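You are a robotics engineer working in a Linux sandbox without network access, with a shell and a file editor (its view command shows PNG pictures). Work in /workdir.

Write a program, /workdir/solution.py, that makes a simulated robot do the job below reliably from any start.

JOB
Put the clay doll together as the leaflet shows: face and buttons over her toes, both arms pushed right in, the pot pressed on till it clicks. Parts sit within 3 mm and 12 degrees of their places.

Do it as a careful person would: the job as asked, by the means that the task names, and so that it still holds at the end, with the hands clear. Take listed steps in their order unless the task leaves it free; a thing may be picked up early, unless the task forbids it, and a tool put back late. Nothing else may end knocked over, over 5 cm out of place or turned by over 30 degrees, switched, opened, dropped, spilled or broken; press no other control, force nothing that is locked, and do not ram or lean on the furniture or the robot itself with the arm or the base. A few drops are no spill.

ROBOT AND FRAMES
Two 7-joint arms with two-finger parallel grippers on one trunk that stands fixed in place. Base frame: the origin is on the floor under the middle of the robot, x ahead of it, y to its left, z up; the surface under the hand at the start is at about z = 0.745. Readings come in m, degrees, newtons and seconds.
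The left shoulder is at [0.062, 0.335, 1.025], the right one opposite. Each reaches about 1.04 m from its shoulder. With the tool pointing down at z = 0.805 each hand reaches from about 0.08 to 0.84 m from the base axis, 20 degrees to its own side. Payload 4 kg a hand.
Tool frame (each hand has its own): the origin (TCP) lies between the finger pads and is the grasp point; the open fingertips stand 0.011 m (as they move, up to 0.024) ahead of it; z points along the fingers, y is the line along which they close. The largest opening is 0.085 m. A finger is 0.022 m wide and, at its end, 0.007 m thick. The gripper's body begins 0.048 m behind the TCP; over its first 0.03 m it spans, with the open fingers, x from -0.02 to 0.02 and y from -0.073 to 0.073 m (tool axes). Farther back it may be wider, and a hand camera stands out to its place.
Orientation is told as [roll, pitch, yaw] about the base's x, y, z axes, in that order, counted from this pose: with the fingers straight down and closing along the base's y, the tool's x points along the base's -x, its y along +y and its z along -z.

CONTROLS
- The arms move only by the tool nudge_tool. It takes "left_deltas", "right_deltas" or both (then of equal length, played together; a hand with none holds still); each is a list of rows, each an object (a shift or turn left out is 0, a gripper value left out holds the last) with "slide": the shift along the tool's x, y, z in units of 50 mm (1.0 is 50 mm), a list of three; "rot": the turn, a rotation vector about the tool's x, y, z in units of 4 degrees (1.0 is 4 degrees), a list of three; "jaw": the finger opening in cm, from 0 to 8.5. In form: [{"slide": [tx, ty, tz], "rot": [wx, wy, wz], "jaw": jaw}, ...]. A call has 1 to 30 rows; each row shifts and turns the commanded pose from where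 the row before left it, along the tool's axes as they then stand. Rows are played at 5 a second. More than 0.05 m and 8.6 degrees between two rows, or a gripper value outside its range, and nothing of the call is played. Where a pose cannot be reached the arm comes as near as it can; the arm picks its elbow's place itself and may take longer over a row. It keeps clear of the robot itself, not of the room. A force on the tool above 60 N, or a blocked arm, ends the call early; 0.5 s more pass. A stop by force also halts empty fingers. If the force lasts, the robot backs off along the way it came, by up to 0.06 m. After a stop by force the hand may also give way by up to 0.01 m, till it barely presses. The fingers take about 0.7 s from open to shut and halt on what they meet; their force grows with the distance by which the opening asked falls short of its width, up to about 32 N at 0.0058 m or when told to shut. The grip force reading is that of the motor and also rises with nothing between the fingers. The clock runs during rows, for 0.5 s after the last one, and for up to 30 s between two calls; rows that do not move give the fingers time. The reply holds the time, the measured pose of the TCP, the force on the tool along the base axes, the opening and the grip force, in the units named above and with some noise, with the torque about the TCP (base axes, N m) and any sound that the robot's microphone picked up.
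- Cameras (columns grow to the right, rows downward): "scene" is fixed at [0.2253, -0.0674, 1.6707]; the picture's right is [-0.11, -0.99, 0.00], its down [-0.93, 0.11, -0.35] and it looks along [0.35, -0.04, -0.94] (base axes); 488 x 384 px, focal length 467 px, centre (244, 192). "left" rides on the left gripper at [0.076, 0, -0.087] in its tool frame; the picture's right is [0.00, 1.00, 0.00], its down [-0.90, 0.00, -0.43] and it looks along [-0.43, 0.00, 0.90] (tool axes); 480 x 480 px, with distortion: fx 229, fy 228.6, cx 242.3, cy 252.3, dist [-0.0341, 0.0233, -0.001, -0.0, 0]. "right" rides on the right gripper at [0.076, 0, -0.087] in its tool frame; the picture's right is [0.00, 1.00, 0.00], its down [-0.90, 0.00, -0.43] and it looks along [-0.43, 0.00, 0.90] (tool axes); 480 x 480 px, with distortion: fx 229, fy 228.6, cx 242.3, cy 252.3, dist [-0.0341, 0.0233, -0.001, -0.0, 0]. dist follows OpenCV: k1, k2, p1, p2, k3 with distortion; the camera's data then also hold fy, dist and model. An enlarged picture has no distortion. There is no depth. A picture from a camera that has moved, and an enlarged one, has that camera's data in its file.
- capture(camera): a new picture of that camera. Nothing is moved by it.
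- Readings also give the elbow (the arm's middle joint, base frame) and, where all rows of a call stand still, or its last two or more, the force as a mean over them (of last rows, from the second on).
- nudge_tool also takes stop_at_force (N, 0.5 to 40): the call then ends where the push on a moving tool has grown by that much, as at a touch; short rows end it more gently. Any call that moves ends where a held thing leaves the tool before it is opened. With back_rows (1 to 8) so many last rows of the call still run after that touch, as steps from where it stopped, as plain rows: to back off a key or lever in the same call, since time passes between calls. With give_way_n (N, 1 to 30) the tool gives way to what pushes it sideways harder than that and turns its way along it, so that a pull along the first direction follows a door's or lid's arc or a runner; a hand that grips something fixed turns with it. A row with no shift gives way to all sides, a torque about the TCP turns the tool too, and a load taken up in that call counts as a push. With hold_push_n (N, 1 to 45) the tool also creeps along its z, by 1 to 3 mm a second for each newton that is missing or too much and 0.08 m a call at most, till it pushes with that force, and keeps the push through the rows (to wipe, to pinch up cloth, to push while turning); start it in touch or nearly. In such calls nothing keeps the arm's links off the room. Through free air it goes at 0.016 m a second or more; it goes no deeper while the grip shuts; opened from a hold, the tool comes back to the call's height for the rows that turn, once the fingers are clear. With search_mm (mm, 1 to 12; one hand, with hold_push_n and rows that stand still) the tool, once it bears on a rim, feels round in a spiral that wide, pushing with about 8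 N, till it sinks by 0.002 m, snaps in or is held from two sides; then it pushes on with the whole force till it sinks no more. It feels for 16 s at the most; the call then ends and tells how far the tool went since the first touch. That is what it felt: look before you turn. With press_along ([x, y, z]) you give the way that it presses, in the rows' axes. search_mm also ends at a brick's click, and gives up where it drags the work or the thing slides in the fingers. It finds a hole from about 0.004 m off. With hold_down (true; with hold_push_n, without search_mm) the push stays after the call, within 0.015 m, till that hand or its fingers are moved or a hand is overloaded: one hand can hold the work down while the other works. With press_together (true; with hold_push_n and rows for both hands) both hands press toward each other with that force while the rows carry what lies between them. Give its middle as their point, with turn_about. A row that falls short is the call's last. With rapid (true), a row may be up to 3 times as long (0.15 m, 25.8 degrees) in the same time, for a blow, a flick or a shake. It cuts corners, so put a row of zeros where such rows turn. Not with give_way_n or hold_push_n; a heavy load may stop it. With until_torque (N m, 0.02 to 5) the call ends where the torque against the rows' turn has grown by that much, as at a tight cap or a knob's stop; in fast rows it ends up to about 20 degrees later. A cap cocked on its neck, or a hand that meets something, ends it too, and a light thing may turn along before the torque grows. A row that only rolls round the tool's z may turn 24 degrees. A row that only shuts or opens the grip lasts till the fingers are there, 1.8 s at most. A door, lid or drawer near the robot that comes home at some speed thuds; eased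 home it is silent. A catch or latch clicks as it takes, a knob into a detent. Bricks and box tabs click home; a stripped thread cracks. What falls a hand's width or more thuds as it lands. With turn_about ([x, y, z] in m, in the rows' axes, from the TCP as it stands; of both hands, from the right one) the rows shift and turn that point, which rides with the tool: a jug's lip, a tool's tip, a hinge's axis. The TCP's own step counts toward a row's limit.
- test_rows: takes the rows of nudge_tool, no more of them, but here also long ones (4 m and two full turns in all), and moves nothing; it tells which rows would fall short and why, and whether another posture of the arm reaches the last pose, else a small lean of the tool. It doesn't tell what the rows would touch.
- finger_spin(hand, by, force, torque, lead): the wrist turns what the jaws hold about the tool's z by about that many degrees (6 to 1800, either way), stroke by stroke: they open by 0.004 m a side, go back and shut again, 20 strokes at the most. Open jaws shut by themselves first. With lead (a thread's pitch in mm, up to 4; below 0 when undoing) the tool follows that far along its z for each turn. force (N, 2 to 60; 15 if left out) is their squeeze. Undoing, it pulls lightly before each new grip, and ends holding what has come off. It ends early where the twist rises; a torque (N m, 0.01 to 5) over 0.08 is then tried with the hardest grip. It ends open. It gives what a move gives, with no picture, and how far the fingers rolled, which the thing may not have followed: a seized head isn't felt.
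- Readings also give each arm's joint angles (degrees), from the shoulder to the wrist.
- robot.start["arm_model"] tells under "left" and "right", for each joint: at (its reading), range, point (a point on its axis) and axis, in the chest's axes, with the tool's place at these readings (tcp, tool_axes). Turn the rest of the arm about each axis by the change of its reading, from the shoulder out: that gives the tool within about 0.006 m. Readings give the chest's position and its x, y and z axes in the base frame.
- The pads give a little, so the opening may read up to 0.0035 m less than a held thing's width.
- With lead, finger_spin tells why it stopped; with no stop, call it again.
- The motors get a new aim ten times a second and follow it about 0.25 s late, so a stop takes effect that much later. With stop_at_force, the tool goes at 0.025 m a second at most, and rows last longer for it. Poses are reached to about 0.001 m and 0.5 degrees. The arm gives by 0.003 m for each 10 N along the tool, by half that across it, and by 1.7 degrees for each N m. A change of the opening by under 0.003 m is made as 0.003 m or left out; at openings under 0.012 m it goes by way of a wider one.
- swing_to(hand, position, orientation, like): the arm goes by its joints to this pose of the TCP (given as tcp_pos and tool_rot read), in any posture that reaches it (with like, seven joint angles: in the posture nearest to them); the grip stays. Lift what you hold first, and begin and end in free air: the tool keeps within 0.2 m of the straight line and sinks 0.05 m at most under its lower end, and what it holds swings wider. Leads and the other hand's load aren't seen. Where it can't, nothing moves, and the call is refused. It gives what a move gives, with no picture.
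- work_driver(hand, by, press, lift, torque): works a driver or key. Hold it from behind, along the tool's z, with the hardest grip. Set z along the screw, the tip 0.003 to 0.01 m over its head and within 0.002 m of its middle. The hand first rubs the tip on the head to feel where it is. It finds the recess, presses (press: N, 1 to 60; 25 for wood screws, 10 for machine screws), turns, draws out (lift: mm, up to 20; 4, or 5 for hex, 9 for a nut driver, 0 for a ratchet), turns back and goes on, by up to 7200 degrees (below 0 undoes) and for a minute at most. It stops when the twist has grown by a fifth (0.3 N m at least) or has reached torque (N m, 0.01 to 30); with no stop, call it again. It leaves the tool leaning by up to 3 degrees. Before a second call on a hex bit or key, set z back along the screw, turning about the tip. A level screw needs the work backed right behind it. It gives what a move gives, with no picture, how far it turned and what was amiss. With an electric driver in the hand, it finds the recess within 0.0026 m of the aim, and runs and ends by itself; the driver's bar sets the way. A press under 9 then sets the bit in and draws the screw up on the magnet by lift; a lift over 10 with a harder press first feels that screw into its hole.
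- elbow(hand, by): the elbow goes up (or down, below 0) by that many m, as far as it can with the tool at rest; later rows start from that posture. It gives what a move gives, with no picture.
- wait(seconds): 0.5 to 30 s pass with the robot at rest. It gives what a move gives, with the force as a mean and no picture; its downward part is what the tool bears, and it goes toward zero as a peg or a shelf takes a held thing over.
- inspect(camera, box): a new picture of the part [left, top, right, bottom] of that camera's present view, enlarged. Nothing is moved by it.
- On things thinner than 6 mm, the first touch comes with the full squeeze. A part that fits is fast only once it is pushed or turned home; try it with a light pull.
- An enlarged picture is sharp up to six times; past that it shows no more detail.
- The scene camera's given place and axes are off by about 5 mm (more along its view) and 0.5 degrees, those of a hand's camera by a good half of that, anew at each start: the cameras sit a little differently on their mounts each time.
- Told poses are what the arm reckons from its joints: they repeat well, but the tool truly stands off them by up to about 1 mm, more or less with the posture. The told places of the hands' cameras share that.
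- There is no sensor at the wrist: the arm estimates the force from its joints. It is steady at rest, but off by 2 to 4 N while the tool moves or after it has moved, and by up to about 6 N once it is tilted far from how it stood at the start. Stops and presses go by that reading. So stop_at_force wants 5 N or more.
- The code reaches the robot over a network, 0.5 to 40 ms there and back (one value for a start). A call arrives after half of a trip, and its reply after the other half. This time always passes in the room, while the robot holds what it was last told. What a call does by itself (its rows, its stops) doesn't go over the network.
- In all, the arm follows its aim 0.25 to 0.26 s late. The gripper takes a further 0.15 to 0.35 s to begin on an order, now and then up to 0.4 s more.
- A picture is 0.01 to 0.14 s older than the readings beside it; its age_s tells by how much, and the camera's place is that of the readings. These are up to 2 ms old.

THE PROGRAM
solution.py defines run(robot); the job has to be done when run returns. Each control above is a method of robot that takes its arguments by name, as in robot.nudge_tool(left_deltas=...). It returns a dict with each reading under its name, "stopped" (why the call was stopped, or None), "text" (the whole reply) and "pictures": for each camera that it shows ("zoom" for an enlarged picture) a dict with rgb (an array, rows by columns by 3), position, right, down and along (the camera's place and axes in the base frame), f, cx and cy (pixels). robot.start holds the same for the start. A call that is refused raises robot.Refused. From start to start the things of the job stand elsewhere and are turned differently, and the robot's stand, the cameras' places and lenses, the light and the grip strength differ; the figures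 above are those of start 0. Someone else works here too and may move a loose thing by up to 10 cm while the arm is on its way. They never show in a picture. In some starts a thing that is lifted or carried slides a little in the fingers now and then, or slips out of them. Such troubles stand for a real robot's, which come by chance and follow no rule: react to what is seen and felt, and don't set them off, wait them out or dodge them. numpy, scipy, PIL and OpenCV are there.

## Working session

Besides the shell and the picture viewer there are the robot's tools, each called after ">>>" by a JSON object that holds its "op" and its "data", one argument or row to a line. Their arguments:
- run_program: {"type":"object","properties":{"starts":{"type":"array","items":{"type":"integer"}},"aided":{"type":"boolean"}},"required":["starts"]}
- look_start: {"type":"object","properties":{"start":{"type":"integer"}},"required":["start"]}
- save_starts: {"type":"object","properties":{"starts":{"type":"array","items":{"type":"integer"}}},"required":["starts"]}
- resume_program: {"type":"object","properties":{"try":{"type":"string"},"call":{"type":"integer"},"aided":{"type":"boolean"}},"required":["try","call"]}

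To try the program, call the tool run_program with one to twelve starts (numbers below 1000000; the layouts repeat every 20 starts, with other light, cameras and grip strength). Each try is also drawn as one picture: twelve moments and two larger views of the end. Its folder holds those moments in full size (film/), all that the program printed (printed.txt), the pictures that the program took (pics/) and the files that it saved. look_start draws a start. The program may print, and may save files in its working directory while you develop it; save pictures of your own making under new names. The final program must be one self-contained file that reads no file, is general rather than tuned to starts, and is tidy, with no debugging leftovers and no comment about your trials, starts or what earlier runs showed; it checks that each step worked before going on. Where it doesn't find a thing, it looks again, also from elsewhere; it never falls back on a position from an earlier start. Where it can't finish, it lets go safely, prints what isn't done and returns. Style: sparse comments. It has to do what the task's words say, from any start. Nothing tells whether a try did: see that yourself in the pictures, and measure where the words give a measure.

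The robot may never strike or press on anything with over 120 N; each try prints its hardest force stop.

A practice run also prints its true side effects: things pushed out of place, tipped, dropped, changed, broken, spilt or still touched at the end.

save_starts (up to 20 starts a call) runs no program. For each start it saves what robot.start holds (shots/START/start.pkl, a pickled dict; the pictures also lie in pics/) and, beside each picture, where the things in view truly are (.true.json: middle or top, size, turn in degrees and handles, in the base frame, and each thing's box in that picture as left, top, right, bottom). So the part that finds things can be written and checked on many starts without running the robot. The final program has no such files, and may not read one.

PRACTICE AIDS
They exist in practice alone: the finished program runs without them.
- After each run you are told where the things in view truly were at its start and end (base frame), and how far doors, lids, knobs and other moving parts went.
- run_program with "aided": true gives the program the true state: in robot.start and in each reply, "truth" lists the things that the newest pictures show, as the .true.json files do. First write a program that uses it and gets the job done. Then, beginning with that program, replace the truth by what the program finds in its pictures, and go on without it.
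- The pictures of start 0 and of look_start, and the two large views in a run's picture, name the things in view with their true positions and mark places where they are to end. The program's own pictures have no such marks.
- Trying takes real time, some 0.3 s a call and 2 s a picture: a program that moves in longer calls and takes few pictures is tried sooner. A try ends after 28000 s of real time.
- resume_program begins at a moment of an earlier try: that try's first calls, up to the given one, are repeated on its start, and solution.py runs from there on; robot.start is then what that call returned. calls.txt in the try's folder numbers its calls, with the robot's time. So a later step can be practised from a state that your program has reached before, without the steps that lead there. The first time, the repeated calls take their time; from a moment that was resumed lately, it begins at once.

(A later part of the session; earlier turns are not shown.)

```bash
cd /workdir && ./lg 038_start36 0 280
```

```text
[10 29s] trim left [-0.59 2.03 -1.12] [0. -0. 0.] [0.82 0.81 0.84 0.83 0.83 0.77]
[16 36s] trim right [-2.87 -4.97 -4.11] [-0. 0. 0.] [0.83 0.84 0.71 0.7 0.81 0.84]
[21 40s] board [477.16 -137.34 755.68] [0. 0. -0.17] d[-0.84 -2.34 0.98] yaw 0.0 tilt 0 leaflet [650.16 -91.34 745.] [0. 0. -6.] TRUE d[-28.19 0.24 -0.59] yaw -6.0 tilt 0
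[22 46s] travel left [491.35 -0.73 954.92] az -120 tilt 25 cam 0.4 [4. 43. -39. 75. 0. 67. 86.] [0. -0. 1. 0. -1. -0. 1.] [0.]
[29 51s] travel left [387.24 23.55 921.69] az -30 tilt 25 cam -0.4 [15. 20. -41. 121. 51. 29. 116.] [7. -2. 9. 0. -6. -3. 5.] [0.08]
[36 57s] travel left [450. 270. 1040.] az -75 tilt 20 cam 0.3 [-26. 11. -24. 100. -16. 67. 85.] [-6. 1. -8. -0. 2. -1. -2.] [0.]
[37 60s] travel right [497.9 -284.21 961.66] az 120 tilt 25 cam 0.4 [-29. 37. -36. 83. -2. 77. 117.] [4. -2. 7. -0. -4. 1. 4.] [0.]
[46 70s] travel right [409.74 -329.81 928.33] az 45 tilt 25 cam -0.4 [-9. 8. 12. 130. -41. 39. -82.] [-23. 1. -25. -1. 5. -2. -6.] [0.12]
[55 80s] travel right [450. -407.34 1040.] az 75 tilt 20 cam 0.3 [-34. 15. -10. 94. -18. 76. 105.] [-11. 1. -14. -0. 4. -1. -4.] [0.]
[55 80s] present 0.87 0.90 plinth [477.64 -135.58 755.52] [-0. 0. 0.03] d[-0.36 -0.58 0.52] yaw 0.0 tilt 0
[55 80s] present 0.83 0.87 skirt [528.06 -10.3 763.52] [-0. 0. 0.02] d[0.06 -0.3 0.52] yaw 0.0 tilt 0
[55 80s] present 0.87 0.81 belt [422.93 69.91 763.52] [-0. 0. -0.19] d[-0.07 -0.09 0.52] yaw 0.0 tilt 0
[55 80s] present 0.70 0.86 bodice [528.11 69.73 763.52] [-0. 0. -0.23] d[-0.18 -0.27 0.52] yaw 0.0 tilt 0
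[55 80s] present 0.82 0.96 necklace [422.73 -10.16 763.52] [-0. 0. 0.06] d[-0.27 -0.16 1.02] yaw 0.0 tilt 0
[55 80s] ABSENT 0.05 0.16 head [422.65 -255.18 763.52] [-0. 0. -0.11] d[-16.49 13.81 7.52] yaw -37.0 tilt 137
[55 80s] present 0.91 0.80 pad [422.5 -340.37 763.52] [-0. 0. 0.19] d[-0.5 -0.37 1.02] yaw 0.0 tilt 0
[55 80s] ABSENT 0.04 0.00 pot [527.65 -255.38 763.52] [-0. 0. -0.11] d[-64.35 -11.38 9.02] yaw 44.0 tilt 0
[55 80s] present 0.78 0.77 raised arm [527.53 -322.38 803.02] [-1.9 0. -0.11] d[-0.46 -1.37 -0.12] yaw 0.0 tilt 2
[55 80s] present 0.68 0.83 lowered arm [527.48 -348.38 803.02] [1.9 0. -0.11] d[0.77 0.49 1.25] yaw 0.0 tilt 2
[55 80s] trim left [-0.49 1.54 -0.98] [-0.27 -0.04 0.05]
[55 80s] trim right [-3.07 -5.16 -4.09] [-0.09 0.15 0.19]
[55 80s] >>> FIND
[58 80s] sightings head [[447.5 -272.5 765.]
 [597.5 -240. 765.]
 [640. -300. 765.]]
[59 85s] travel right [463.56 -299.16 874.41] az 120 tilt 25 cam 0.4 [-24. 38. -21. 96. -8. 63. 130.] [-5. 2. -8. -0. 5. -0. -5.] [0.]
[64 97s] travel right [447.48 -318.67 868.87] az 90 tilt 15 cam -0.3 [9. 27. 26. 113. -34. 52. -51.] [-31. 0. -43. -1. 24. -8. -24.] [0.]
[65 97s] present 0.54 0.73 head [458.98 -283.24 772.9] [-92.98 48.42 44.07] d[5.02 -0.26 -4.31] yaw -37.0 tilt 137
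[65 97s] >>> FIND
[67 107s] travel right [450. -407.34 1040.] az 75 tilt 20 cam 0.3 [-30. 15. -4. 94. -19. 76. 106.] [-14. 1. -19. -0. 5. -2. -6.] [0.]
[70 107s] sightings pot [[587.5 -245. 762.5]
 [605. 317.5 762.5]
 [652.5 335. 762.5]]
[71 111s] travel right [587.93 -276.03 871.91] az 90 tilt 25 cam 0.4 [-15. 43. -11. 84. -20. 59. 108.] [-9. 2. -16. -0. 13. -2. -10.] [0.]
[76 123s] travel right [575.42 -289.58 866.37] az 75 tilt 15 cam -0.3 [18. 40. 37. 93. -45. 61. -68.] [-32. -2. -52. -1. 38. -13. -31.] [0.]
[77 123s] present 0.95 0.75 pot [591.38 -244.57 754.48] [0.12 -0.25 177.74] d[-0.57 -0.54 -0.02] yaw 44.0 tilt 0
[77 123s] === SAVED survey
[81 137s] travel right [450. -407.34 1040.] az 75 tilt 20 cam 0.3 [-22. 15. 6. 94. -22. 77. 108.] [-23. 2. -30. -1. 8. -3. -8.] [0.]
[82 139s] GRASP skirt left az -90 tilt 48 axis [1. 0. 0.] centre in tool [-6.39 0. 3.44]
[85 149s] travel left [528.05 22.54 809.49] az -90 tilt 48 cam -0.7 [3. 51. -9. 101. -68. 44. -41.] [-6. 1. -9. -0. 7. -6. -4.] [0.]
[86 149s] present 0.80 0.73 skirt [530.09 -9.42 766.08] [0.12 -0.35 0.49] d[1.94 0.52 3.08] yaw 0.0 tilt 0
[88 150s] present 0.86 0.56 skirt [530.16 -9.3 765.96] [0.09 -0.35 0.57] d[2. 0.66 2.96] yaw 0.0 tilt 0
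[93 156s] shut 0.0564 [0.2 -1.4 0.7]
[96 160s] present 0.86 0.81 skirt [529.22 -10.39 790.99] [-0.02 -0.12 -1.24] d[2.17 -0.39 2.99] yaw -1.0 tilt 0
[98 167s] travel right [569.09 -138.28 956.68] az 120 tilt 45 cam -0.7 [-0. 51. -1. 61. -37. 94. -54.] [-10. 2. -23. -1. 15. -5. -9.] [0.]
[99 167s] present 0.87 0.89 plinth [476.31 -135.5 754.16] [0. 0. -0.42] d[-1.69 -0.5 -0.84] yaw 0.0 tilt 0
[101 169s] ! nudge_tool {'stopped': 'stopped in row 6 (left hand): the held thing left the tool; the commanded pose is now the measured one'}
[101 169s] TROUBLE in play : the skirt slipped out of the fingers
Trying again: the skirt slipped out of the fingers.
[103 177s] travel left [450. 270. 1040.] az -75 tilt 20 cam 0.3 [-24. 11. -20. 100. -17. 67. 85.] [-9. 1. -11. -0. 3. -1. -2.] [0.]
[105 184s] travel right [450. -407.34 1040.] az 75 tilt 20 cam 0.3 [-44. 16. -24. 93. -14. 74. 101.] [-0. 0. -0. 0. -0. 0. -0.] [0.]
[107 192s] travel right [437.27 -56.62 847.67] az 0 tilt 35 cam -0.6 [33. 34. -29. 125. 92. 44. 44.] [-3. 1. -4. -0. -0. 2. 1.] [0.06]
[108 192s] present 0.89 0.90 plinth [477.8 -135.38 754.2] [-0. 0. -0.1] d[-0.2 -0.38 -0.8] yaw 0.0 tilt 0
[109 192s] ABSENT 0.21 0.00 skirt [477.76 -135.59 770.82] [-0.09 0.03 -0.77] d[35.78 -100.55 16.82] yaw 27.0 tilt 104
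[109 192s] ABSENT 0.00 0.00 skirt [477.8 -135.38 908.2] [-0. 0. -0.1] d[35.8 -100.38 154.2] yaw 27.0 tilt 104
[109 192s] SEAT skirt False [140. 0. 0.]
[109 192s] >>> FIND
[111 200s] travel right [450. -407.34 1040.] az 75 tilt 20 cam 0.3 [-44. 16. -22. 93. -14. 74. 101.] [-1. 0. -1. 0. 0. -0. -0.] [0.]
[114 200s] sightings skirt [[442.5 -27.5 765.]
[117 208s] travel right [411.63 -27.4 874.41] az 0 tilt 25 cam 0.4 [51. 26. -4. 116. 46. 31. -93.] [-19. 3. -25. -1. 14. 10. -12.] [0.]
[120 216s] travel right [396.42 -26.89 868.87] az 0 tilt 15 cam -0.3 [15. 38. -53. 110. 58. 52. 81.] [6. -4. 11. 0. -8. -6. 6.] [0.]
[121 216s] present 0.96 0.92 skirt [459.86 -20.82 784.57] [109.34 44.14 -36.26] d[-0.74 -1.43 -0.37] yaw 27.0 tilt 104
[121 216s] GRASP skirt right az -163 tilt 31 axis [0.87 0.5 0.] centre in tool [-17.4 -0. 24.84]
[124 229s] travel right [480.66 -15.05 823.33] az -163 tilt 31 cam -0.4 [25. 68. -25. 44. 11. 100. 6.] [-0. 0. -0. 0. 0. 0. -0.] [0.42]
[125 229s] present 0.88 0.91 skirt [459.83 -20.55 783.5] [109.01 44.11 -36.56] d[-0.8 -1.16 -1.34] yaw 27.0 tilt 104
[127 231s] present 0.96 0.98 skirt [459.76 -20.74 783.7] [109.11 44.08 -36.61] d[-0.9 -1.31 -1.18] yaw 27.0 tilt 104
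[132 237s] shut 0.0556 [-0.3 0.9 3.]
[135 241s] present 0.94 0.96 skirt [459.34 -21.31 807.84] [109.86 44.67 -36.28] d[-1.38 -1.73 -1.2] yaw 26.0 tilt 104
[135 241s] >>> HAND_OVER
[138 248s] travel right [521.73 -89.15 878.26] az 101 tilt 68 cam -0.1 [-30. 67. -46. 90. -29. 55. 27.] [2. -2. 4. 0. -5. 2. 4.] [0.]
[140 249s] present 0.93 0.97 skirt [521.57 -81.33 873.79] [-134.08 76.43 16.02] d[-1.63 0.26 -1.29] yaw -29.0 tilt 100
[140 249s] GRASP skirt left az -79 tilt 62 axis [0.87 -0.5 -0.] centre in tool [8.35 -0. 6.14]
[143 260s] travel left [501.07 -33.61 892.68] az -79 tilt 62 cam -0.5 [-0. 46. -20. 115. -99. 43. -79.] [-9. 4. -14. -0. 2. -10. 3.] [0.]
[144 260s] present 0.94 0.81 skirt [525.96 -80.53 879.71] [-137.28 75.88 13.13] d[2.76 0.94 4.23] yaw -29.0 tilt 100
[146 262s] present 0.90 0.79 skirt [526.07 -80.58 879.36] [-136.24 75.92 14.24] d[2.84 0.87 3.97] yaw -29.0 tilt 100
[151 269s] shut 0.0564 [0.9 -0.9 0.3]
[154 276s] travel right [450. -407.34 1040.] az 75 tilt 20 cam 0.3 [-69. 27. -64. 92. 4. 73. 82.] [25. -10. 40. 1. -18. 2. 19.] [0.]
[157 280s] present 0.87 0.81 skirt [526.17 -80.9 879.01] [-137.36 75.95 13.35] d[2.9 0.46 3.55] yaw -29.0 tilt 100
[160 289s] travel right [514.05 -198.41 948.96] az 120 tilt 55 cam -0.8 [-9. 50. -1. 72. -40. 97. -42.] [-11. 2. -22. -0. 12. -7. -10.] [0.]
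[161 289s] present 0.91 0.92 plinth [476.53 -135.31 754.51] [0. 0. -0.1] d[-1.46 -0.31 -0.49] yaw 0.0 tilt 0
[166 302s] travel left [508.01 -78.57 945.43] az -120 tilt 60 cam 0.9 [-1. 62. -40. 67. -27. 69. 109.] [-0. 0. -1. -0. 1. -0. -1.] [0.]
[167 302s] shift None
[171 302s] present 0.59 0.79 skirt [503.17 -87.46 923.03] [2.27 -1.77 2.04] d[3.44 0.52 4.] yaw 0.0 tilt 5
[171 302s] present 0.64 0.78 skirt [503.13 -87.38 923.23] [2.22 -1.62 1.68] d[3.45 0.63 4.2] yaw 0.0 tilt 5
[171 302s] REL [26.76 48.27 153.9] [2.22 -1.62 1.9] doll -0.2 d[-1.83 -0.55 0.33] yaw 0.0 tilt 0
[177 310s] present 0.57 0.75 skirt [477.08 -135.12 919.95] [1.21 -0.67 -2.03] d[3.77 1.36 4.94] yaw -3.0 tilt 2
[177 310s] present 0.57 0.76 skirt [477.1 -135.09 919.99] [1.22 -0.69 -2.27] d[3.78 1.39 4.98] yaw -3.0 tilt 2
[177 310s] REL [-0.04 0.02 150.72] [1.22 -0.7 -1.98] doll -0.3 d[-0.87 -0.11 0.27] yaw 0.0 tilt 0
[181 314s] present 0.57 0.76 skirt [477.3 -134.51 920.05] [0.23 -0.13 -0.37] d[4.24 1.39 5.05] yaw -1.0 tilt 1
[181 314s] present 0.61 0.76 skirt [477.31 -134.5 920.19] [0.13 -0.09 -0.39] d[4.27 1.45 5.19] yaw -1.0 tilt 1
[181 314s] REL [-1.27 -0.47 150.74] [0.13 -0.1 -0.14] doll -0.3 d[0.57 0.97 0.45] yaw 0.0 tilt 0
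[185 319s] present 0.60 0.77 skirt [477.64 -134.84 920.13] [0.01 -0.04 -0.15] d[4.62 2.15 5.13] yaw -1.0 tilt 1
[185 319s] present 0.63 0.75 skirt [477.65 -134.85 920.22] [-0.03 0.01 0.06] d[4.66 2.16 5.22] yaw -1.0 tilt 1
[185 319s] REL [-3.15 -0.04 150.28] [-0.03 0. 0.2] doll -0.1 d[2.8 0.18 0.94] yaw 0.0 tilt 0
[189 323s] present 0.65 0.77 skirt [479.75 -134.92 920.54] [-0.24 0.27 -0.4] d[4.87 2.18 5.54] yaw -1.0 tilt 1
[189 323s] present 0.63 0.78 skirt [479.77 -134.91 920.61] [-0.27 0.3 -0.49] d[4.9 2.21 5.61] yaw -1.0 tilt 1
[189 323s] REL [-2.45 1.5 150.42] [-0.27 0.29 -0.42] doll -0.1 d[3.21 -1.4 1.19] yaw 0.0 tilt 1
[189 323s] TROUBLE in carry_out : the skirt won't line up
Trying again: the skirt won't line up.
[190 332s] travel right [450. -407.34 1040.] az 75 tilt 20 cam 0.3 [-44. 16. -24. 93. -14. 75. 101.] [-0. -0. -0. 0. -0. -0. -0.] [0.]
[191 336s] travel left [450. 270. 1040.] az -75 tilt 20 cam 0.3 [-27. 11. -24. 100. -16. 67. 85.] [-6. 1. -8. -0. 2. -0. -2.] [0.]
[193 338s] present 0.85 0.71 skirt [447.76 276.95 1017.72] [40.57 -20.52 37.5] d[0.38 -0.01 0.51] yaw 55.0 tilt 45
[196 346s] travel right [518.46 -199.43 950.95] az 120 tilt 55 cam -0.8 [-9. 50. -1. 71. -40. 97. -42.] [-11. 2. -22. -1. 12. -6. -10.] [0.01]
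[197 346s] present 0.97 0.89 plinth [477.43 -135.84 754.47] [0. 0.01 0.64] d[-1.56 0.16 -0.53] yaw 1.0 tilt 0
[199 351s] travel left [509.19 -78.53 945.11] az -119 tilt 65 cam 0.9 [-3. 64. -43. 67. -28. 69. 110.] [0. -0. 1. -0. -1. 0. 1.] [0.]
[200 351s] shift None
[204 351s] present 0.64 0.75 skirt [504.58 -87.44 924.81] [0.13 0.11 0.78] d[3.63 2.51 5.81] yaw 0.0 tilt 1
[204 351s] present 0.68 0.76 skirt [504.62 -87.43 924.76] [0.2 0.03 0.84] d[3.64 2.49 5.76] yaw 0.0 tilt 1
[204 351s] REL [27.64 48.12 157.01] [0.19 0.02 0.3] doll 0.5 d[-1.57 0.2 -1.25] yaw 1.0 tilt 0
[210 359s] present 0.55 0.75 skirt [478.08 -136.1 920.2] [-0.27 -0.16 0.26] d[4.01 2.01 5.2] yaw 0.0 tilt 1
[210 359s] present 0.59 0.76 skirt [478.07 -136.11 920.17] [-0.25 -0.19 0.24] d[3.98 2. 5.16] yaw 0.0 tilt 1
[210 359s] REL [-0.44 -1.56 152.64] [-0.25 -0.2 -0.28] doll 0.5 d[-0.52 1.46 -1.48] yaw 1.0 tilt 0
[211 362s] l move 2 [482.9 -126.7 940.9] off [0.42 -1.59 8.15] 0.8 F [2.8 -1.2 10.3] w 0.0564
[212 363s] l move 2 [482.9 -126.6 940.8] off [0.11 -2.43 9.87] 1.0 F [2.6 -0.9 12.2] w 0.0564
[214 363s] present 0.56 0.76 skirt [477.92 -136.08 920.18] [-0.1 -0.11 0.49] d[3.87 1.97 5.18] yaw 0.0 tilt 1
[214 363s] present 0.57 0.75 skirt [477.9 -136.1 920.14] [-0.11 -0.11 0.62] d[3.85 1.94 5.14] yaw 0.0 tilt 1
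[214 363s] REL [-0.25 -1.37 152.74] [-0.11 -0.12 0.08] doll 0.5 d[-0.88 0.28 -1.59] yaw 1.0 tilt 0
[215 367s] l move 2 [483. -126.3 940.5] off [0.01 -3.08 11.47] 1.1 F [1.9 -1.6 15.] w 0.0564
[216 368s] l move 2 [483. -126. 940.5] off [-0.11 -3.53 13.15] 1.4 F [2.5 -2.2 17.6] w 0.0564
[217 369s] l move 2 [483. -126. 940.4] off [-0.23 -4.07 14.74] 1.4 F [2.7 -2.4 19.7] w 0.0564
[218 369s] out 151.9 push 4.8 miss [-0.2 -0.6 -0.] 0.3 F [2.1 -3.1 20.7] 
[219 370s] out 151.3 push 4.4 miss [-0.5 -0.9 0.] 0.3 F [2. -3.5 20.3] 
[220 371s] out 148.7 push 4.1 miss [-0.8 -0.8 0.] 0.4 F [1. -3.2 20.1] 
[221 372s] out 133.0 push -16.2 miss [1.1 4.7 0.] 1.2 F [2.5 1. -0.2] 
[222 373s] out 124.3 push -16.4 miss [0.9 2.8 0.] 1.2 F [2.1 0.5 -0.4] 
[223 374s] out 116.4 push -17.1 miss [0.3 0.5 -0.] 1.3 F [2.7 2. -1.1] 
[224 375s] out 108.4 push -17.3 miss [0.1 1. 0.] 1.2 F [2.2 0.9 -1.3] 
[225 376s] out 100.9 push -16.5 miss [0.2 0.4 -0.] 1.3 F [2.7 0.9 -0.5] 
[226 377s] out 92.6 push -16.7 miss [0. 0.9 0.] 1.3 F [2.4 0.5 -0.7] 
[227 378s] out 84.7 push -17.7 miss [-0.1 0.3 0.] 1.3 F [2.7 0.4 -1.7] 
[228 380s] out 76.7 push -17.9 miss [-0.6 -0. 0.] 1.3 F [2.5 0.4 -1.9] 
[229 381s] out 68.6 push -16.9 miss [0.2 -0.5 -0.] 1.2 F [2.3 0.9 -0.9] 
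[230 382s] out 60.6 push -16.3 miss [0.3 -0.1 -0.] 1.3 F [2.5 0.5 -0.3] 
[231 383s] out 52.8 push -16.6 miss [0.3 0.5 -0.] 1.2 F [2.4 -1.2 -0.6] 
[232 384s] out 45.1 push -16.1 miss [-0.7 -0.6 0.] 1.2 F [1.9 -0.3 -0.1] 
[233 385s] out 41.6 push -10.6 miss [-2.2 -3.2 0.] 0.9 F [-0.7 -2.5 5.4] 
[234 386s] out 28.1 push -17.6 miss [1.5 2.4 -0.] 1.3 F [2.7 0.5 -1.6] 
[235 388s] out 20.4 push -17.4 miss [0.9 0.9 -0.] 1.2 F [2.9 -0.2 -1.4] 
[236 389s] out 12.6 push -17.4 miss [0.1 0.5 0.] 1.3 F [2.9 1.2 -1.4] 
[237 390s] out 7.9 push -11.3 miss [-0.3 -1.5 -0.] 0.8 F [1.5 0.6 4.7] 
[238 391s] out 6.8 push -4.5 miss [-0.7 -2.6 -0.] 0.3 F [-0.2 -1.7 11.5] 
[239 392s] out 5.6 push 1.6 miss [-0.9 -3.3 -0.] 0.6 F [-0.8 -3. 17.6] 
[240 393s] out 3.1 push 5.4 miss [-0.6 -3.1 -0.] 0.6 F [-1.4 -3.7 21.4] 
[241 394s] out 4.2 push -15.8 miss [0.6 2.5 0.] 1.1 F [0.9 -1.1 0.2] 
[242 395s] out 5.7 push -18.5 miss [1.4 3.7 0.] 1.3 F [2.5 0.2 -2.5] 
[243 396s] out 2.8 push -14.3 miss [0. 1.2 0.] 1.1 F [2.7 0.3 1.7] 
[244 397s] out 2.7 push -11.8 miss [0. 1.2 0.] 1.0 F [2.7 1.6 4.2] 
[245 397s] out 2.6 push -8.3 miss [0.2 1. 0.] 1.0 F [1.8 4.6 7.7] 
[246 398s] out 2.5 push -5.7 miss [0.3 0.9 0.] 0.9 F [1.4 5.9 10.3] 
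[247 399s] out 2.4 push -4.3 miss [0.3 0.9 0.] 0.7 F [1.7 5.2 11.7] 
[248 400s] out 2.5 push -2.8 miss [0.3 0.4 -0.] 0.5 F [2.4 5.8 13.2] 
[249 400s] out 1.9 push -1.3 miss [0.4 -0.6 -0.] 0.6 F [1.5 4.8 14.7] 
[250 401s] out 1.8 push -0.6 miss [0.5 -0.7 -0.] 0.6 F [1.6 4.5 15.4] 
[251 402s] out 1.8 push 0.6 miss [0.5 -0.8 -0.] 0.6 F [2.4 3.2 16.6] 
[252 403s] out 1.7 push 1.6 miss [0.4 -0.8 -0.] 0.5 F [3.6 1.6 17.6] 
[253 403s] out 1.7 push 1.4 miss [0.3 -0.8 -0.] 0.5 F [3.3 1.6 17.4] 
[254 404s] out 1.5 push 2.7 miss [0.3 -0.8 -0.] 0.5 F [4.2 0.3 18.6] 
[255 405s] out 1.5 push 2.6 miss [0.2 -0.8 -0.] 0.5 F [4.3 0.6 18.5] 
[256 406s] out 1.4 push 3.6 miss [0.2 -0.7 -0.] 0.4 F [4.5 -1.8 19.5] 
[259 415s] travel left [450. 270. 1040.] az -75 tilt 20 cam 0.3 [-26. 11. -23. 101. -17. 66. 85.] [-7. 1. -9. -1. 2. 0. -3.] [0.]
[263 428s] travel right [439.06 -55.85 846.92] az 0 tilt 35 cam -0.6 [34. 34. -27. 125. 90. 42. 45.] [-4. 1. -6. -0. 1. 3. -0.] [0.05]
[264 428s] ABSENT 0.23 0.20 plinth [473.78 -131.77 749.26] [0. 0.01 -1.22] d[-29.21 -47.77 -5.74] yaw 9.0 tilt 0
[264 428s] TROUBLE in check_seat : the doll isn't where it was
Trying again: the doll isn't where it was.
[266 435s] travel right [450. -407.34 1040.] az 75 tilt 20 cam 0.3 [-40. 16. -18. 94. -16. 75. 103.] [-4. 1. -6. -0. 2. -0. -2.] [0.]
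[266 435s] >>> FIND_DOLL
[270 441s] travel right [408.05 -87.58 897.95] az 0 tilt 25 cam -0.4 [22. 21. -32. 123. 58. 37. 81.] [-5. 2. -6. -0. 3. 3. -2.] [0.]
[273 441s] present 0.78 0.67 plinth [502.27 -83.73 753.34] [0. 0.01 8.81] d[-0.71 0.27 -1.66] yaw 9.0 tilt 0
[274 448s] travel right [450. -407.34 1040.] az 75 tilt 20 cam 0.3 [-40. 16. -18. 94. -15. 75. 102.] [-4. 1. -6. -0. 2. -1. -2.] [0.]
[276 458s] travel right [411.53 -117.23 830.15] az 75 tilt 55 cam -0.8 [-20. 47. -18. 136. -101. 42. 5.] [-1. 1. -2. 0. -1. -1. 1.] [0.51]
[277 458s] ABSENT 0.38 0.25 plinth [501.37 -83.44 754.27] [0. 0.01 8.74] d[-1.62 0.56 -0.73] yaw 9.0 tilt 0
[277 458s] TROUBLE in check_seat : the doll isn't where it was
Trying again: the doll isn't where it was.
[279 466s] travel right [450. -407.34 1040.] az 75 tilt 20 cam 0.3 [-42. 16. -20. 93. -15. 75. 102.] [-3. 0. -4. 0. 1. -0. -1.] [0.]
[279 466s] >>> FIND_DOLL
```

```bash
cd /workdir && cat src/h_find.py
```

```text
# ---------------------------------------------------------------- finding things

def from_above(rays):
    return 6 * (1 + rays[..., 2])


class Lookout(Cell):
    """Finds the board, the leaflet and the parts."""

    def calibrate(self, arm):
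        """Finds how the camera sits on its mount, from the fingers at three openings."""
        views, finger = [], make_finger()
        arm.trim = np.eye(4)
        for opening in (0.016, 0.045, 0.085):
            arm.open(opening)
            end = pose((0, arm.opening / 2, fingertip(arm.opening)))
            pads = [Thing("pad", finger, T=arm.tool @ pose(R=turn(EZ, a)) @ end) for a in (0, 180)]
            views.append(arm.look(np.vstack([pad.points for pad in pads]), 10 * MM).of(pads))
            views[-1].screens = []
        told, results = [view.T for view in views], []
        for guess in product([0], (-6 * MM, 0, 6 * MM), (-7 * MM, 0, 7 * MM)):
            for view, T in zip(views, told):
                view.T = T @ pose(guess)
            fit(views, [Play(views, (2.5, 2.5, 4), 0)], (8, 4, 2, 1, 0.5, 0.3))
            score = np.mean([agreement([view], pad) for view in views for pad in view.groups[0]])
            results.append((score, inv(told[0]) @ views[0].T))
        if max(score for score, _ in results) < 0.55:
            raise Trouble(f"the {arm.name} camera doesn't make out its fingers")
        arm.trim = best_of(results)
        for view, T in zip(views, told):
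            view.T = T @ arm.trim
            view.of(*zip(view.groups[0]))
        return views

    def overview(self):
        scene = self.call("capture", camera="scene")["pictures"]["scene"]
        views = [arm.look() for arm in self.arms]
        views.append(View(scene, camera_pose(scene), white_balance(scene, 1), self.screens()))
        if not self.board.lost:
            self.check_board(views)
        return views

    def find_board(self, views):
        grid = table_grid(3 * MM) + (TABLE + BOARD[2]) * EZ
        felt = np.max([lookup(view.likeness[0], view.project(grid)) for view in views], 0) > 0.3
        felt = cv2.morphologyEx(felt.astype(np.uint8), cv2.MORPH_OPEN, np.ones((5, 5)))
        count, labels, stats, _ = cv2.connectedComponentsWithStats(felt)
        if count < 2:
            return False
        patch = grid[labels == 1 + stats[1:, cv2.CC_STAT_AREA].argmax()]
        middle, sides, angle = cv2.minAreaRect((patch[:, :2] / MM).astype(np.float32))
        if np.abs(np.sort(sides) * MM - 2 * BOARD[:2]).max() > 0.04:
            return False

        def suits(T):
            if not self.board.lost:
                return T[:3, 0] @ self.board.T[:3, 0]
            return sum(colour_scores(part.mesh, view, view.likeness, T[None, :3, :3],
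                                     apply(T @ part.home, part.mesh.centre)[None])[0]
                       for part in self.parts for view in views)

        angle += 90 * (sides[0] > sides[1])
        place = (*np.multiply(middle, MM), TABLE + BOARD[2])
        self.board.T = max((pose(place, turn(EZ, angle + a)) for a in (0, 180)), key=suits)
        self.board.lost = False
        fit([view.of([self.board]) for view in views[:2]], [Play([self.board], (10, 10, 1), (0, 0, 3))], (12, 6, 3))
        return True

    def check_board(self, views):
        """Finds the board anew if it has been moved. What is at its seat on it has gone along."""
        seated = [part for part in self.parts if gap(part.T, self.home(part))[0] < PEG]
        before, score = self.board.T, agreement([view.of([self.board]) for view in views[:2]], self.board)
        if self.find_board(views) and agreement(views[:2], self.board) > score + 0.25:
            for part in seated:
                part.T = self.home(part)
        else:
            self.board.T = before

    def find_leaflet(self, views):
        """It stands somewhere behind the board; its outline is tried at each place there."""
        results = []
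        for angle in range(-24, 25, 3):
            self.leaflet.T = pose((self.board.T[0, 3] + 0.2, self.board.T[1, 3], TABLE), turn(EZ, angle))
            shifts = np.array(list(product(np.arange(-0.09, 0.1, 0.003), np.arange(-0.15, 0.15, 0.004), [0])))
            score = np.zeros(len(shifts))
            for view in views:
                points, normals = view.reduced(2).of([self.leaflet]).outline(self.leaflet, 60)
                if len(points):
                    small = view.reduced(2)
                    edges = small.edginess(small.project(points + shifts[:, None]), normals)
                    score += (edges / (edges + 0.1)).sum(1)
            results.append((score.max(), shifted(self.leaflet.T, shifts[score.argmax()])))
        self.leaflet.T, self.leaflet.lost = best_of(results), False

    def survey(self):
        for arm in self.arms:
            arm.move(pose((arm.aim[0, 3], arm.rest[1, 3], 1.1), arm.aim[:3, :3]))
        for arm in self.arms:
            arm.swing(arm.rest)
        fingers = {arm: self.calibrate(arm) for arm in self.arms}
        for offset in ((0, 0, 0), (0, 0, 0.1), (0.1, 0.1, 0.1), (0.1, -0.1, 0.1)):
            for arm in self.arms:
                arm.move(shifted(arm.rest, offset), pause=2)
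            views = self.overview()
            if self.find_board(views):
                break
        else:
            raise Trouble("the board is nowhere to be seen")
        self.find_leaflet(views)
        for arm in self.arms:
            arm.rest_beyond(0.27 + arm.side * self.board.T[1, 3])
        self.plinth.T, self.plinth.lost = self.board.T, False
        for part in self.parts:
            part.T, part.lost = self.home(part), False
        self.inspect_kit(fingers)
        if self.plinth.lost:
            self.find_doll()
        for part in self.parts:
            if part.lost:
                with suppress(Trouble):
                    self.find(part)

    def inspect_kit(self, fingers):
        """Looks at each half of the board from two sides: for what is at its seat, and to trim the cameras."""
        seen = {arm: [] for arm in self.arms}
        for arm in self.arms:
            mine = [part for part in self.parts if (part.T[1, 3] - self.board.T[1, 3]) * arm.side > 0]
            middles = np.array([thing.centre for thing in (self.plinth, self.plinth, *mine)])
            for dislike in (from_above, lambda rays: 8 * (1 - rays @ unit([0.6, -0.6 * arm.side, -0.7]))):
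                self.take_view(arm, middles, dislike, distance=0.27)
                seen[arm].append(arm.look().of([self.board]))
                seen[arm] += [arm.look(thing.points, 12 * MM).of([thing]) for thing in (self.plinth, *mine)]
            self.park(arm)
        views, kit = sum(seen.values(), []), [self.plinth, *self.parts]
        own = {thing: [view for view in views if view.groups == [[thing]]] for thing in kit}
        for thing in kit:
            thing.lost = colouring(own[thing], thing) < 0.25
        views = [view for view in views if not view.groups[0][0].lost]
        told = {arm: fingers[arm][0].T @ inv(arm.trim) for arm in self.arms}
        plays = [Play([thing], (1, 1, 0), (0, 0, 2)) for thing in kit[:-2] if not thing.lost]
        plays.append(Play([self.board, *kit], (3, 3, 2), (0, 0, 1), self.board.T))
        plays += [Play(seen[arm] + fingers[arm], 2, 0.3) for arm in self.arms]
        plays += [Play(half, 0.5, 0.05) for arm in self.arms for half in np.array_split(seen[arm], 2)]
        fit(views + sum(fingers.values(), []), plays, (4, 2, 1, 0.5, 0.3))
        for thing in kit:
            thing.lost = not present(own[thing], thing)
        for arm in self.arms:
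            arm.trim = inv(told[arm]) @ fingers[arm][0].T

    def examine(self, part, place):
        """Looks closely at a place from two sides, and sets the part's pose if it is there."""
        arm = self.free_hand(place)
        around = place + (part.mesh.radius + 8 * MM) * directions(20)
        self.park(self.other(arm))
        self.take_view(arm, around, from_above, distance=0.22)
        first = arm.look(around)
        sight = unit(place - first.T[:3, 3])
        self.take_view(arm, around, lambda rays: 40 * (rays @ sight - 0.75) ** 2 + self.in_the_way(place, rays),
                       distance=0.22)
        views = [first, arm.look(around)]
        recognise(part, views, place)
        height = self.obstacles().heights(part.points, place).min()
        like_wood = part.side and agreement(views, part) < 0.5
        part.lost = like_wood or not (present(views, part) and -8 * MM < height < 0.06)
        part.T = shifted(part.T, np.clip(-height, 0, 2 * MM) * EZ)
        part.face_up()

    def in_the_way(self, place, rays):
        """A cost for lines of sight to a place that pass through known things."""
        points = self.obstacles().points[::10] - place
        points = unit(points[np.linalg.norm(points, axis=1) > 0.03])
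        return 10 * np.maximum(0, 0.3 - cKDTree(points).query(-rays)[0])

    def find(self, part):
        """Looks for a part all over the table, from one side after another; for an arm in its stand, too."""
        part.lost = True
        for x, y in ((0, 0), (0.05, 0.12), (0.05, -0.12), (-0.2, 0.15), (-0.2, -0.15)):
            self.park(*self.arms)
            if y:
                self.take_view(self.arms[y < 0], self.board.T[None, :3, 3] + (x, y, 0), from_above, distance=0.33)
            places = sightings(part, self.overview(), self.board)
            if part.side and not y:
                places.insert(0, apply(self.home(part), part.mesh.centre))
            for place in places:
                with suppress(Trouble):
                    self.examine(part, place)
                if not part.lost:
                    return
        raise Trouble(f"the {part.name} is nowhere to be seen")

    def doll_plays(self):
        return [Play(self.doll, (3, 3, 2), (0.02, 0.02, 3), self.plinth.T),
                *(Play([part], (0.2, 0.2, 0.2), (0.1, 0.1, 2)) for part in self.doll[1:])]

    def move_doll(self, T):
        """Sets the plinth's pose, and takes along what is on it."""
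        change = T @ inv(self.plinth.T)
        for thing in self.doll:
            thing.T = change @ thing.T

    def whole_doll(self, arm, margin=6 * MM):
        return arm.look(np.vstack([thing.points for thing in self.doll]), margin).of(self.doll)

    def doll_shift(self, view):
        """How far from her known place a view shows the doll; None if it doesn't show her."""
        told, middle, results = view.T, self.plinth.centre, []
        for reach, depth in ((4, 0), (12, 0), (12, -7), (12, 7)):
            view.T = shifted(told, depth * MM * unit(middle - told[:3, 3]))
            fit([view], [Play([view], reach / 2.5, 0)], (reach, reach / 2.5, 2))
            fit([view], [Play([view], 1.5, 0.7, pose(middle))], (2, 1, 1, 0.5))
            results.append((agreement([view], *self.doll) - reach / 300, apply(told @ inv(view.T), middle) - middle))
        return best_of(results + [(0.39, None)])

    def check_doll(self, arm):
        expected, view = self.plinth.T, self.whole_doll(arm)
        fit([view], self.doll_plays()[:1], (8, 3, 1))
        fit([view], [self.doll_plays()[0], Play([view], 0, 0.3, pose(self.plinth.centre))], (1.5, 1, 0.5))
        self.plinth.lost = not present([view], self.plinth)
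        if self.plinth.lost:
            self.move_doll(expected)
            raise Trouble("the doll isn't where it was")
        return view

    def find_doll(self):
        """Finds the standing doll by its colours, then which way it is turned by its outline."""
        def likeliest(views, reach, step):
            steps = np.arange(-reach, reach + MM, step)
            shifts = np.array(list(product(steps, steps, [0])))
            score = sum(colour_scores(thing.mesh, view, view.likeness, np.tile(thing.T[:3, :3], (len(shifts), 1, 1)),
                                      thing.centre + shifts) for thing in self.doll[:2] for view in views)
            return shifted(self.plinth.T, shifts[score.argmax()])

        self.park(*self.arms)
        self.move_doll(likeliest(self.overview(), 0.15, 6 * MM))
        self.plinth.lost = False
        arm = self.free_hand(self.plinth.centre)
        self.take_view(arm, self.plinth.points[::50], lambda rays: 10 * (rays[..., 2] + 0.7) ** 2 - rays[..., 0],
                       distance=0.26)
        self.move_doll(likeliest([self.whole_doll(arm, 20 * MM)], 24 * MM, 2 * MM))
        view = self.whole_doll(arm)
        fit([view], self.doll_plays()[:1], (4, 2, 1))
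        T, feet, results = self.plinth.T, Thing("toes", Mesh(*toes())), []
        for angle in range(-180, 180, 6):
            self.move_doll(T @ pose(R=turn(EZ, angle)))
            fit([view], self.doll_plays()[:1], (1.5, 0.7))
            feet.T = self.plinth.T
            marks = [feet, *(part for part in self.doll[1:] if part.turns == 1)]
            score = sum(agreement([view], mark) + colouring([view], mark) for mark in marks)
            results.append((score - abs(angle) / 360, feet.T))
        self.move_doll(best_of(results))
        self.check_doll(arm)

    def misfit(self, part):
        """How far a part stands out of its seat, how far beside its line, and by what angle it is turned from it."""
        T = inv(self.seat(part)) @ part.T
        out = T[:3, 3] @ part.outward
        angle = min(gap(T, pose(R=turn(EZ, 360 * k / part.turns)))[1] for k in range(part.turns))
        return out, np.linalg.norm(T[:3, 3] - out * part.outward), angle

    def engaged(self, part):
        out, aside, _ = self.misfit(part)
        return not part.lost and -3 * MM < out < part.depth + 2 * MM and aside < 5 * MM

    def is_home(self, part):
        out, _, angle = self.misfit(part)
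        if part.side:
            return self.engaged(part) and out < 1.2 * MM and angle < 10
        return self.engaged(part) and out < 2.5 * MM and angle < 10 and (part.fast or not part.snaps)

    def buttons_show(self, view):
        row = Thing("buttons", Mesh(*buttons()), T=self.bodice.T)
        return len(view.outline(row)[0]) < 20 or agreement([view], row) + colouring([view], row) > 0.22

    def check_seat(self, arm, part):
        """Looks whether a part is home. It then counts as on the doll; so does an arm that sticks in its socket."""
        self.doll = [thing for thing in self.doll if thing is not part]
        front, outward = self.plinth.T[:3, 0], self.plinth.T[:3, :3] @ part.outward
        part.T, part.lost = self.seat(part), True
        self.take_view(arm, part.points[::20], lambda rays: 10 * (rays @ outward + 0.15) ** 2 - 3 * rays @ front)
        self.check_doll(arm)
        part.T = self.seat(part)
        view = arm.look(np.vstack([part.points, part.points + part.depth * outward]), 12 * MM)
        fit([view.of(self.doll + [part])], [Play([view], 1, 0)], (1.5, 0.7, 0.3))
        leeway = ((1, 3, 2), (8, 2, 3)) if part.side else ((0.2, 0.2, 3), 2 if part.snaps else (0.05, 0.05, 2))
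        for out in (0, part.depth - 6 * MM):
            part.T = shifted(self.seat(part), out * outward)
            if follow([view.of([part])], part, *leeway):
                part.lost = False
                if part is self.bodice and not self.buttons_show(view):
                    part.T = part.T @ pose(R=turn(EZ, 180))
                home = self.is_home(part)
                if home or part.side and self.engaged(part):
                    self.doll.append(part)
                return home
        return False
```

```bash
cd /workdir && cat src/j_fit.py
```

```text
# ---------------------------------------------------------------- putting parts on

HARDEST_PUSH = 42


class Squeeze:
    """Both hands close in on the doll from her sides. They share the way as given, so that she stays where she is."""

    def __init__(self, job, shares, lifts=0):
        self.job, self.shares = job, np.array(shares) / sum(shares)
        self.inward = np.array([-arm.side * job.bodice.T[:3, 1] for arm in job.arms])
        self.start = self.tips + np.outer(lifts, EZ)
        self.unloaded = [shifted(arm.aim, -tip) for arm, tip in zip(job.arms, self.tips)]

    @property
    def tips(self):
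        return np.array([apply(arm.tool, 20 * MM * EZ) for arm in self.job.arms])

    @property
    def gain(self):
        return ((self.tips - self.start) * self.inward).sum()

    @property
    def push(self):
        return (np.array([arm.free_force - arm.force for arm in self.job.arms]) * self.inward).sum() / 2

    def play(self, plans):
        arms = self.job.arms
        reply = self.job.call("nudge_tool", **{f"{arm.name}_deltas": arm.rows(plan) for arm, plan in zip(arms, plans)})
        try:
            arms[0].check(reply, plans[0][-1])
        finally:
            arms[1].check(reply, plans[1][-1])

    def close_in(self, way, wiggle=0):
        """Steers both hands back to their lines, and goes on as far as they are in line with each other."""
        plans, misses = [], self.start + self.gain * self.shares[:, None] * self.inward - self.tips
        way *= np.clip(1.3 - np.linalg.norm(misses[0] - misses[1]) / (1.2 * MM), 0.25, 1)
        for arm, miss, inward, share in zip(self.job.arms, misses, self.inward, self.shares):
            goal = shifted(arm.aim, miss * [0.6, 0.5, 0.8] + way * inward)
            circle = [shifted(goal, share * wiggle * turn(inward, a) @ EZ) for a in range(0, 360, 72) if wiggle]
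            plans.append(circle + [goal])
        self.play(plans)

    def ease_off(self):
        for left in (3, 2, 1):
            self.play([[shifted(arm.aim, (shifted(T, tip) - arm.aim)[:3, 3] / left)]
                       for arm, T, tip in zip(self.job.arms, self.unloaded, self.tips)])


class Fitting:
    """One hand puts the part that it holds on the doll. The other one watches, and holds the doll where needed."""

    def __init__(self, job, arm):
        self.job, self.arm, self.helper, self.part = job, arm, job.other(arm), arm.load
        self.entry = self.part.depth + 4 * MM
        self.side_views, self.own_views, self.braced = [], [], False
        self.free_force = arm.free_force

    @property
    def outward(self):
        return self.job.seat(self.part)[:3, :3] @ self.part.outward

    @property
    def mouth(self):
        """Points around the place where the part first meets the doll."""
        return apply(self.job.seat(self.part), (self.part.depth - PEG) * self.part.outward + 12 * MM * directions(20))

    def station(self, out):
        """The tool's pose when the part is so far out of its seat."""
        return shifted(self.job.seat(self.part), out * self.outward) @ self.arm.grip

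    def beside(self):
        """The tool's pose short of the entry, with the part out of its camera's way to the doll."""
        arm, T = self.arm, self.station(self.entry + 6 * MM)
        way = unit(T[:3, :3] @ (arm.mount[:3, 3] - 0.05 * EZ) * [1, 1, 0]) * (min(self.part.mesh.radius, 0.03) + 0.025)
        poses = np.array([shifted(T, turn(EZ, angle) @ way) for angle in (0, 45, -45, 90, -90, 135, -135, 180)])
        obstacles = self.job.obstacles([self.part])
        return next((T for T in poses[np.isfinite(arm.chain.postures(poses)[1])]
                     if obstacles.room(T, arm.opening, arm.carried) > 4 * MM), T)

    def measure(self):
        """Finds the part and the doll in both hands' pictures."""
        job, part = self.job, self.part
        now = [hand.look(np.vstack([part.points, self.mouth])).of([part]) for hand in (self.arm, self.helper)]
        now[1].T = self.side_views[0].T
        follow(now, part)
        self.fit_views([view.of(job.doll, [part]) for view in now], (1.5, 0.6, 0.3))
        if not present(now, part):
            raise Trouble(f"the {part.name} has slid in the fingers")
        self.arm.hold(part)
        return now

    def fit_views(self, now, reaches):
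        pivot = pose(self.mouth.mean(0))
        plays = [Play([self.part], 2, 5, pose(self.part.centre)), Play(self.side_views + now[1:], 1.5, 0.2, pivot),
                 Play(self.own_views + now[:1], 0, 0.1, pivot), *self.job.doll_plays()]
        fit(self.own_views + self.side_views + now, plays, reaches)

    def line_up(self):
        job, arm, helper, outward = self.job, self.arm, self.helper, self.outward
        arm.grip = job.facing(arm, self.part, arm.grip[None])[0]
        sight = unit(self.mouth.mean(0) - apply(self.station(self.entry), arm.mount[:3, 3]))
        if arm.side * (arm.tool - job.plinth.T)[1, 3] < 0.05:
            job.park(helper, arm)
        helper.open(0.085)
        job.take_view(helper, self.mouth, lambda rays: 10 * (rays @ outward + 0.15) ** 2 + 6 * (rays @ sight) ** 2,
                      [self.station(self.entry), self.station(0), self.beside()])
        self.side_views = [job.check_doll(helper), helper.look(self.mouth, 15 * MM).of(job.doll)]
        job.travel(arm, self.beside())
        shift = job.doll_shift(job.whole_doll(arm))
        if shift is not None and np.linalg.norm(shift) > 3 * MM:
            for member in job.doll + self.side_views:
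                member.T = shifted(member.T, shift)
        self.own_views = [job.whole_doll(arm), arm.look(self.mouth, 15 * MM).of(job.doll)]
        self.fit_views([], (4, 2, 1, 0.5))
        self.measure()
        if job.lowest(arm) is None:
            raise Trouble(f"the {self.part.name} has turned in the fingers")
        arm.move(self.station(self.entry + 6 * MM), 0.01)
        self.centre()

    def centre(self):
        self.arm.move(self.station(self.entry), 2 * MM, pause=2)
        for _ in range(4):
            meant = self.station(self.entry)
            self.arm.settle(meant, 0.4 * MM, 2)
            self.measure()
            distance, angle = gap(*(T @ inv(self.arm.grip) for T in (meant, self.station(self.entry))))
            if distance < 0.7 * MM and angle < (4 if self.part.flat else 2):
                before = self.arm.force
                self.arm.settle(self.station(self.entry), 0.3 * MM, 3)
                self.free_force = (before + self.arm.force) / 2
                return
        raise Trouble(f"the {self.part.name} won't line up")

    @property
    def push(self):
        return (self.arm.force - self.free_force) @ self.outward

    @property
    def out(self):
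        return (self.arm.tool - self.station(0))[:3, 3] @ self.outward

    def step(self, way, offset=0, steering=0.5):
        """Goes in by a way, steering the tool's reading onto the part's line."""
        arm, outward = self.arm, self.outward
        miss = (self.station(self.out) - arm.tool)[:3, 3] + offset
        arm.move(shifted(arm.aim, steering * miss - way * outward), 4 * MM)

    def advance(self, end, step, offset=0):
        """Goes in till the part is so far out of its seat. False where it is held back."""
        for _ in range(60):
            if self.out < end + 0.5 * MM:
                return True
            self.step(min(self.out - end, step), offset)
            if self.push > 5:
                break
        self.ease_off()
        return False

    def ease_off(self):
        self.step((self.arm.aim - self.arm.tool)[:3, 3] @ self.outward, steering=0)

    def thread(self):
        """Lowers the part over the rod. Where it catches on the square shoulder, it is tried a little aside."""
        shoulder, end = ROD_SHOULDER - self.part.place[2], self.job.lowest(self.arm) or 8 * MM
        for k in range(12):
            offset = turn(EZ, 137.5 * k) @ EX * 0.3 * MM * np.sqrt(k)
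            if self.advance(shoulder - 5 * MM, 1.2 * MM, offset):
                self.advance(end, 8 * MM, offset)
            if self.out < end + (1.5 + k) * MM:
                return
            self.step(-3 * MM, offset)
        raise Trouble(f"the {self.part.name} catches on the rod")

    def press(self):
        """Pushes the pot on till it clicks, and eases off."""
        self.advance(self.part.depth - 4 * MM, MM)
        clicks = self.job.clicks
        for _ in range(30):
            if self.job.clicks > clicks or self.push > HARDEST_PUSH:
                break
            self.step(MM, steering=0)
        self.step(MM, steering=0)
        self.ease_off()
        self.part.fast = self.job.clicks > clicks

    def start_peg(self):
        """Works an arm's peg into its socket as far as the grip bears; one on the limb bears less."""
        def slip():
            held = self.part.T
            follow([self.arm.look(self.part.points).of([self.part])], self.part, 2)
            return (self.part.T - held)[:3, 3] @ self.outward

        holding = np.array([arm is self.arm for arm in self.job.arms])
        squeeze, before = Squeeze(self.job, holding, 0.3 * MM * holding), slip()
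        for _ in range(25):
            squeeze.close_in(1.5 * MM, 2 * MM * (squeeze.push > 6 and squeeze.gain < 3 * MM))
            if squeeze.push > 14 or squeeze.gain > (PEG if self.arm.opening > 11.5 * MM else PEG / 2):
                break
        squeeze.ease_off()
        if squeeze.gain + before - slip() < 1.8 * MM:
            raise Trouble(f"the {self.part.name}'s peg won't go in")

    def brace(self):
        """The helper takes the bodice by its front and back."""
        job, helper = self.job, self.helper
        grips, widths, risks = job.bodice.grips
        k = np.flatnonzero(np.abs(grips[:, 0, 1]) > 0.9)
        tools, width = job.bodice.T @ grips[k], widths[k[0]]
        pushing = apply(self.station(-2 * MM), gripper(self.arm.opening).cloud)
        costs = job.grip_costs(helper, job.obstacles([job.bodice], self.arm, [pushing]), tools, widths[k], 0 * EZ)
        if np.isinf(costs).all():
            raise Trouble("there is no way to hold the doll")
        job.come_to_doll(helper, tools[(costs + risks[k]).argmin()], width + SLACK)
        self.braced = True
        helper.shut()

    def carry_out(self):
        self.line_up()
        try:
            if self.part.side:
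                self.advance(PEG - 1.5 * MM, MM)
                self.brace()
                self.start_peg()
            elif self.part.snaps:
                self.press()
            else:
                self.thread()
            self.job.let_go(self.arm)
        finally:
            if self.arm.load:
                self.job.take_off(self.arm, max(self.entry + 6 * MM - self.out, 12 * MM) * self.outward)
            if self.braced:
                self.job.let_go(self.helper)


class Job(Handler):
    def come_to_doll(self, arm, T, opening):
        """Takes a hand to a pose at the doll, as its own camera sees her."""
        arm.open(opening)
        self.travel(arm, backed(T, STANDOFF))
        shift = self.doll_shift(arm.look(self.bodice.points, 25 * MM).of(self.doll))
        if shift is None:
            self.plinth.lost = True
            raise Trouble("the doll isn't where it was")
        for standoff in (STANDOFF - 5 * MM, 0):
            arm.move(backed(shifted(T, shift), standoff), 6 * MM)
        arm.settle(arm.aim, 0.3 * MM, 3)
        arm.free_force = arm.force

    def press_arms(self):
        """Presses both arms home: one hand holds the raised limb, the other pushes with shut fingers."""
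        limbs, at_doll = self.parts[-2:], []
        outs = [max(self.misfit(part)[0], 0.5 * MM) for part in limbs]
        spots = np.array([(0, 11.6, 6), (0, -13, 7.5)]) * MM
        try:
            for arm, part, spot, opening in zip(self.arms, limbs, spots, (0.02, 0)):
                ends = pose(apply(part.T, spot), self.bodice.T[:3, :3] @ aim(-90 * part.side, 77, True))
                self.come_to_doll(arm, backed(ends, fingertip(5 * MM)), opening)
                at_doll.append(arm)
            self.arms[0].shut()
            if self.arms[0].opening < 5 * MM:
                limbs[0].lost = True
                raise Trouble("the fingers missed the raised arm")
            sags = [(self.seat(part) - part.T)[2] @ [*6 * MM * part.outward, 1] for part in limbs]
            squeeze, gains = Squeeze(self, np.add(outs, [0, 1.5 * MM]), sags), []
            for _ in range(60):
                squeeze.close_in(1.8 * MM)
                gains.append(squeeze.gain)
                stalled = len(gains) > 3 and gains[-1] - gains[-4] < 0.5 * MM and gains[-1] > sum(outs)
                if squeeze.push > (28 if stalled else HARDEST_PUSH) or gains[-1] > sum(outs) + 8 * MM:
                    break
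            squeeze.ease_off()
        finally:
            for arm in at_doll[::-1]:
                self.let_go(arm)

    def put_on(self, part):
        """One attempt to get a part on the doll, from wherever it is."""
        if self.plinth.lost:
            self.find_doll()
        if part.lost:
            self.park(*self.arms)
            self.check_seat(self.free_hand(self.plinth.centre), part)
        if part in self.doll:
            return
        if part.lost:
            self.find(part)
        arm = next((arm for arm in self.arms if arm.load), None) or self.pick(part)
        self.check_load(arm)
        for _ in range(3):
            if arm.attempts > 1 or self.lowest(arm) is None:
                self.hand_over(arm)
                arm = self.other(arm)
        if self.lowest(arm) is None:
            self.put_down(arm)
            raise Trouble(f"no grip on the {part.name} leads to the doll")
        arm.attempts += 1
        Fitting(self, arm).carry_out()
        self.park(arm)
        self.check_seat(self.other(arm), part)
        if part not in self.doll:
            raise Trouble(f"the {part.name} isn't on the doll")

    def finish(self):
        """One attempt to get both arms right in, with the pot still in its place."""
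        for part in self.parts[-3:]:
            self.insist(self.put_on, part)
        self.press_arms()
        self.park(*self.arms)
        loose = [part.name for part in self.parts[-3:] if not self.check_seat(self.free_hand(self.plinth.centre), part)]
        if loose:
            raise Trouble(f"not right home: {', '.join(loose)}")

    def insist(self, step, *parts, tries=10):
        """Repeats a step till it works: each time from rest, and less keen on the grips that were tried."""
        for left in reversed(range(tries)):
            grips = [arm.grip for arm in self.arms]
            try:
                return step(*parts)
            except Trouble as trouble:
                if not left:
                    raise
                print(f"Trying again: {trouble}.")
            for part, (arm, grip) in product(parts, zip(self.arms, grips)):
                if arm.grip is not grip:
                    part.distrust(arm.grip)
            self.withdraw()

    def withdraw(self):
        for arm in 2 * sorted(self.arms, key=lambda arm: arm.load is not None):
            try:
                self.park(arm)
            except Trouble:
                self.other(arm).rest_beyond(0.5)

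    def assemble(self):
        self.insist(self.survey, tries=3)
        for part in self.parts:
            self.insist(self.put_on, part)
        self.insist(self.finish, tries=4)

    def stand_clear(self):
        self.withdraw()
        for arm in self.arms:
            if arm.load:
                with suppress(Trouble):
                    self.put_down(arm)
        self.withdraw()


def run(robot):
    job = Job(robot)
    try:
        job.assemble()
        print("The doll is together.")
    except Trouble as trouble:
        missing = [part.name for part in job.parts if part not in job.doll]
        print(f"Not done: {', '.join(missing) or 'pressing the arms right in'} ({trouble}).")
    finally:
        job.stand_clear()
```

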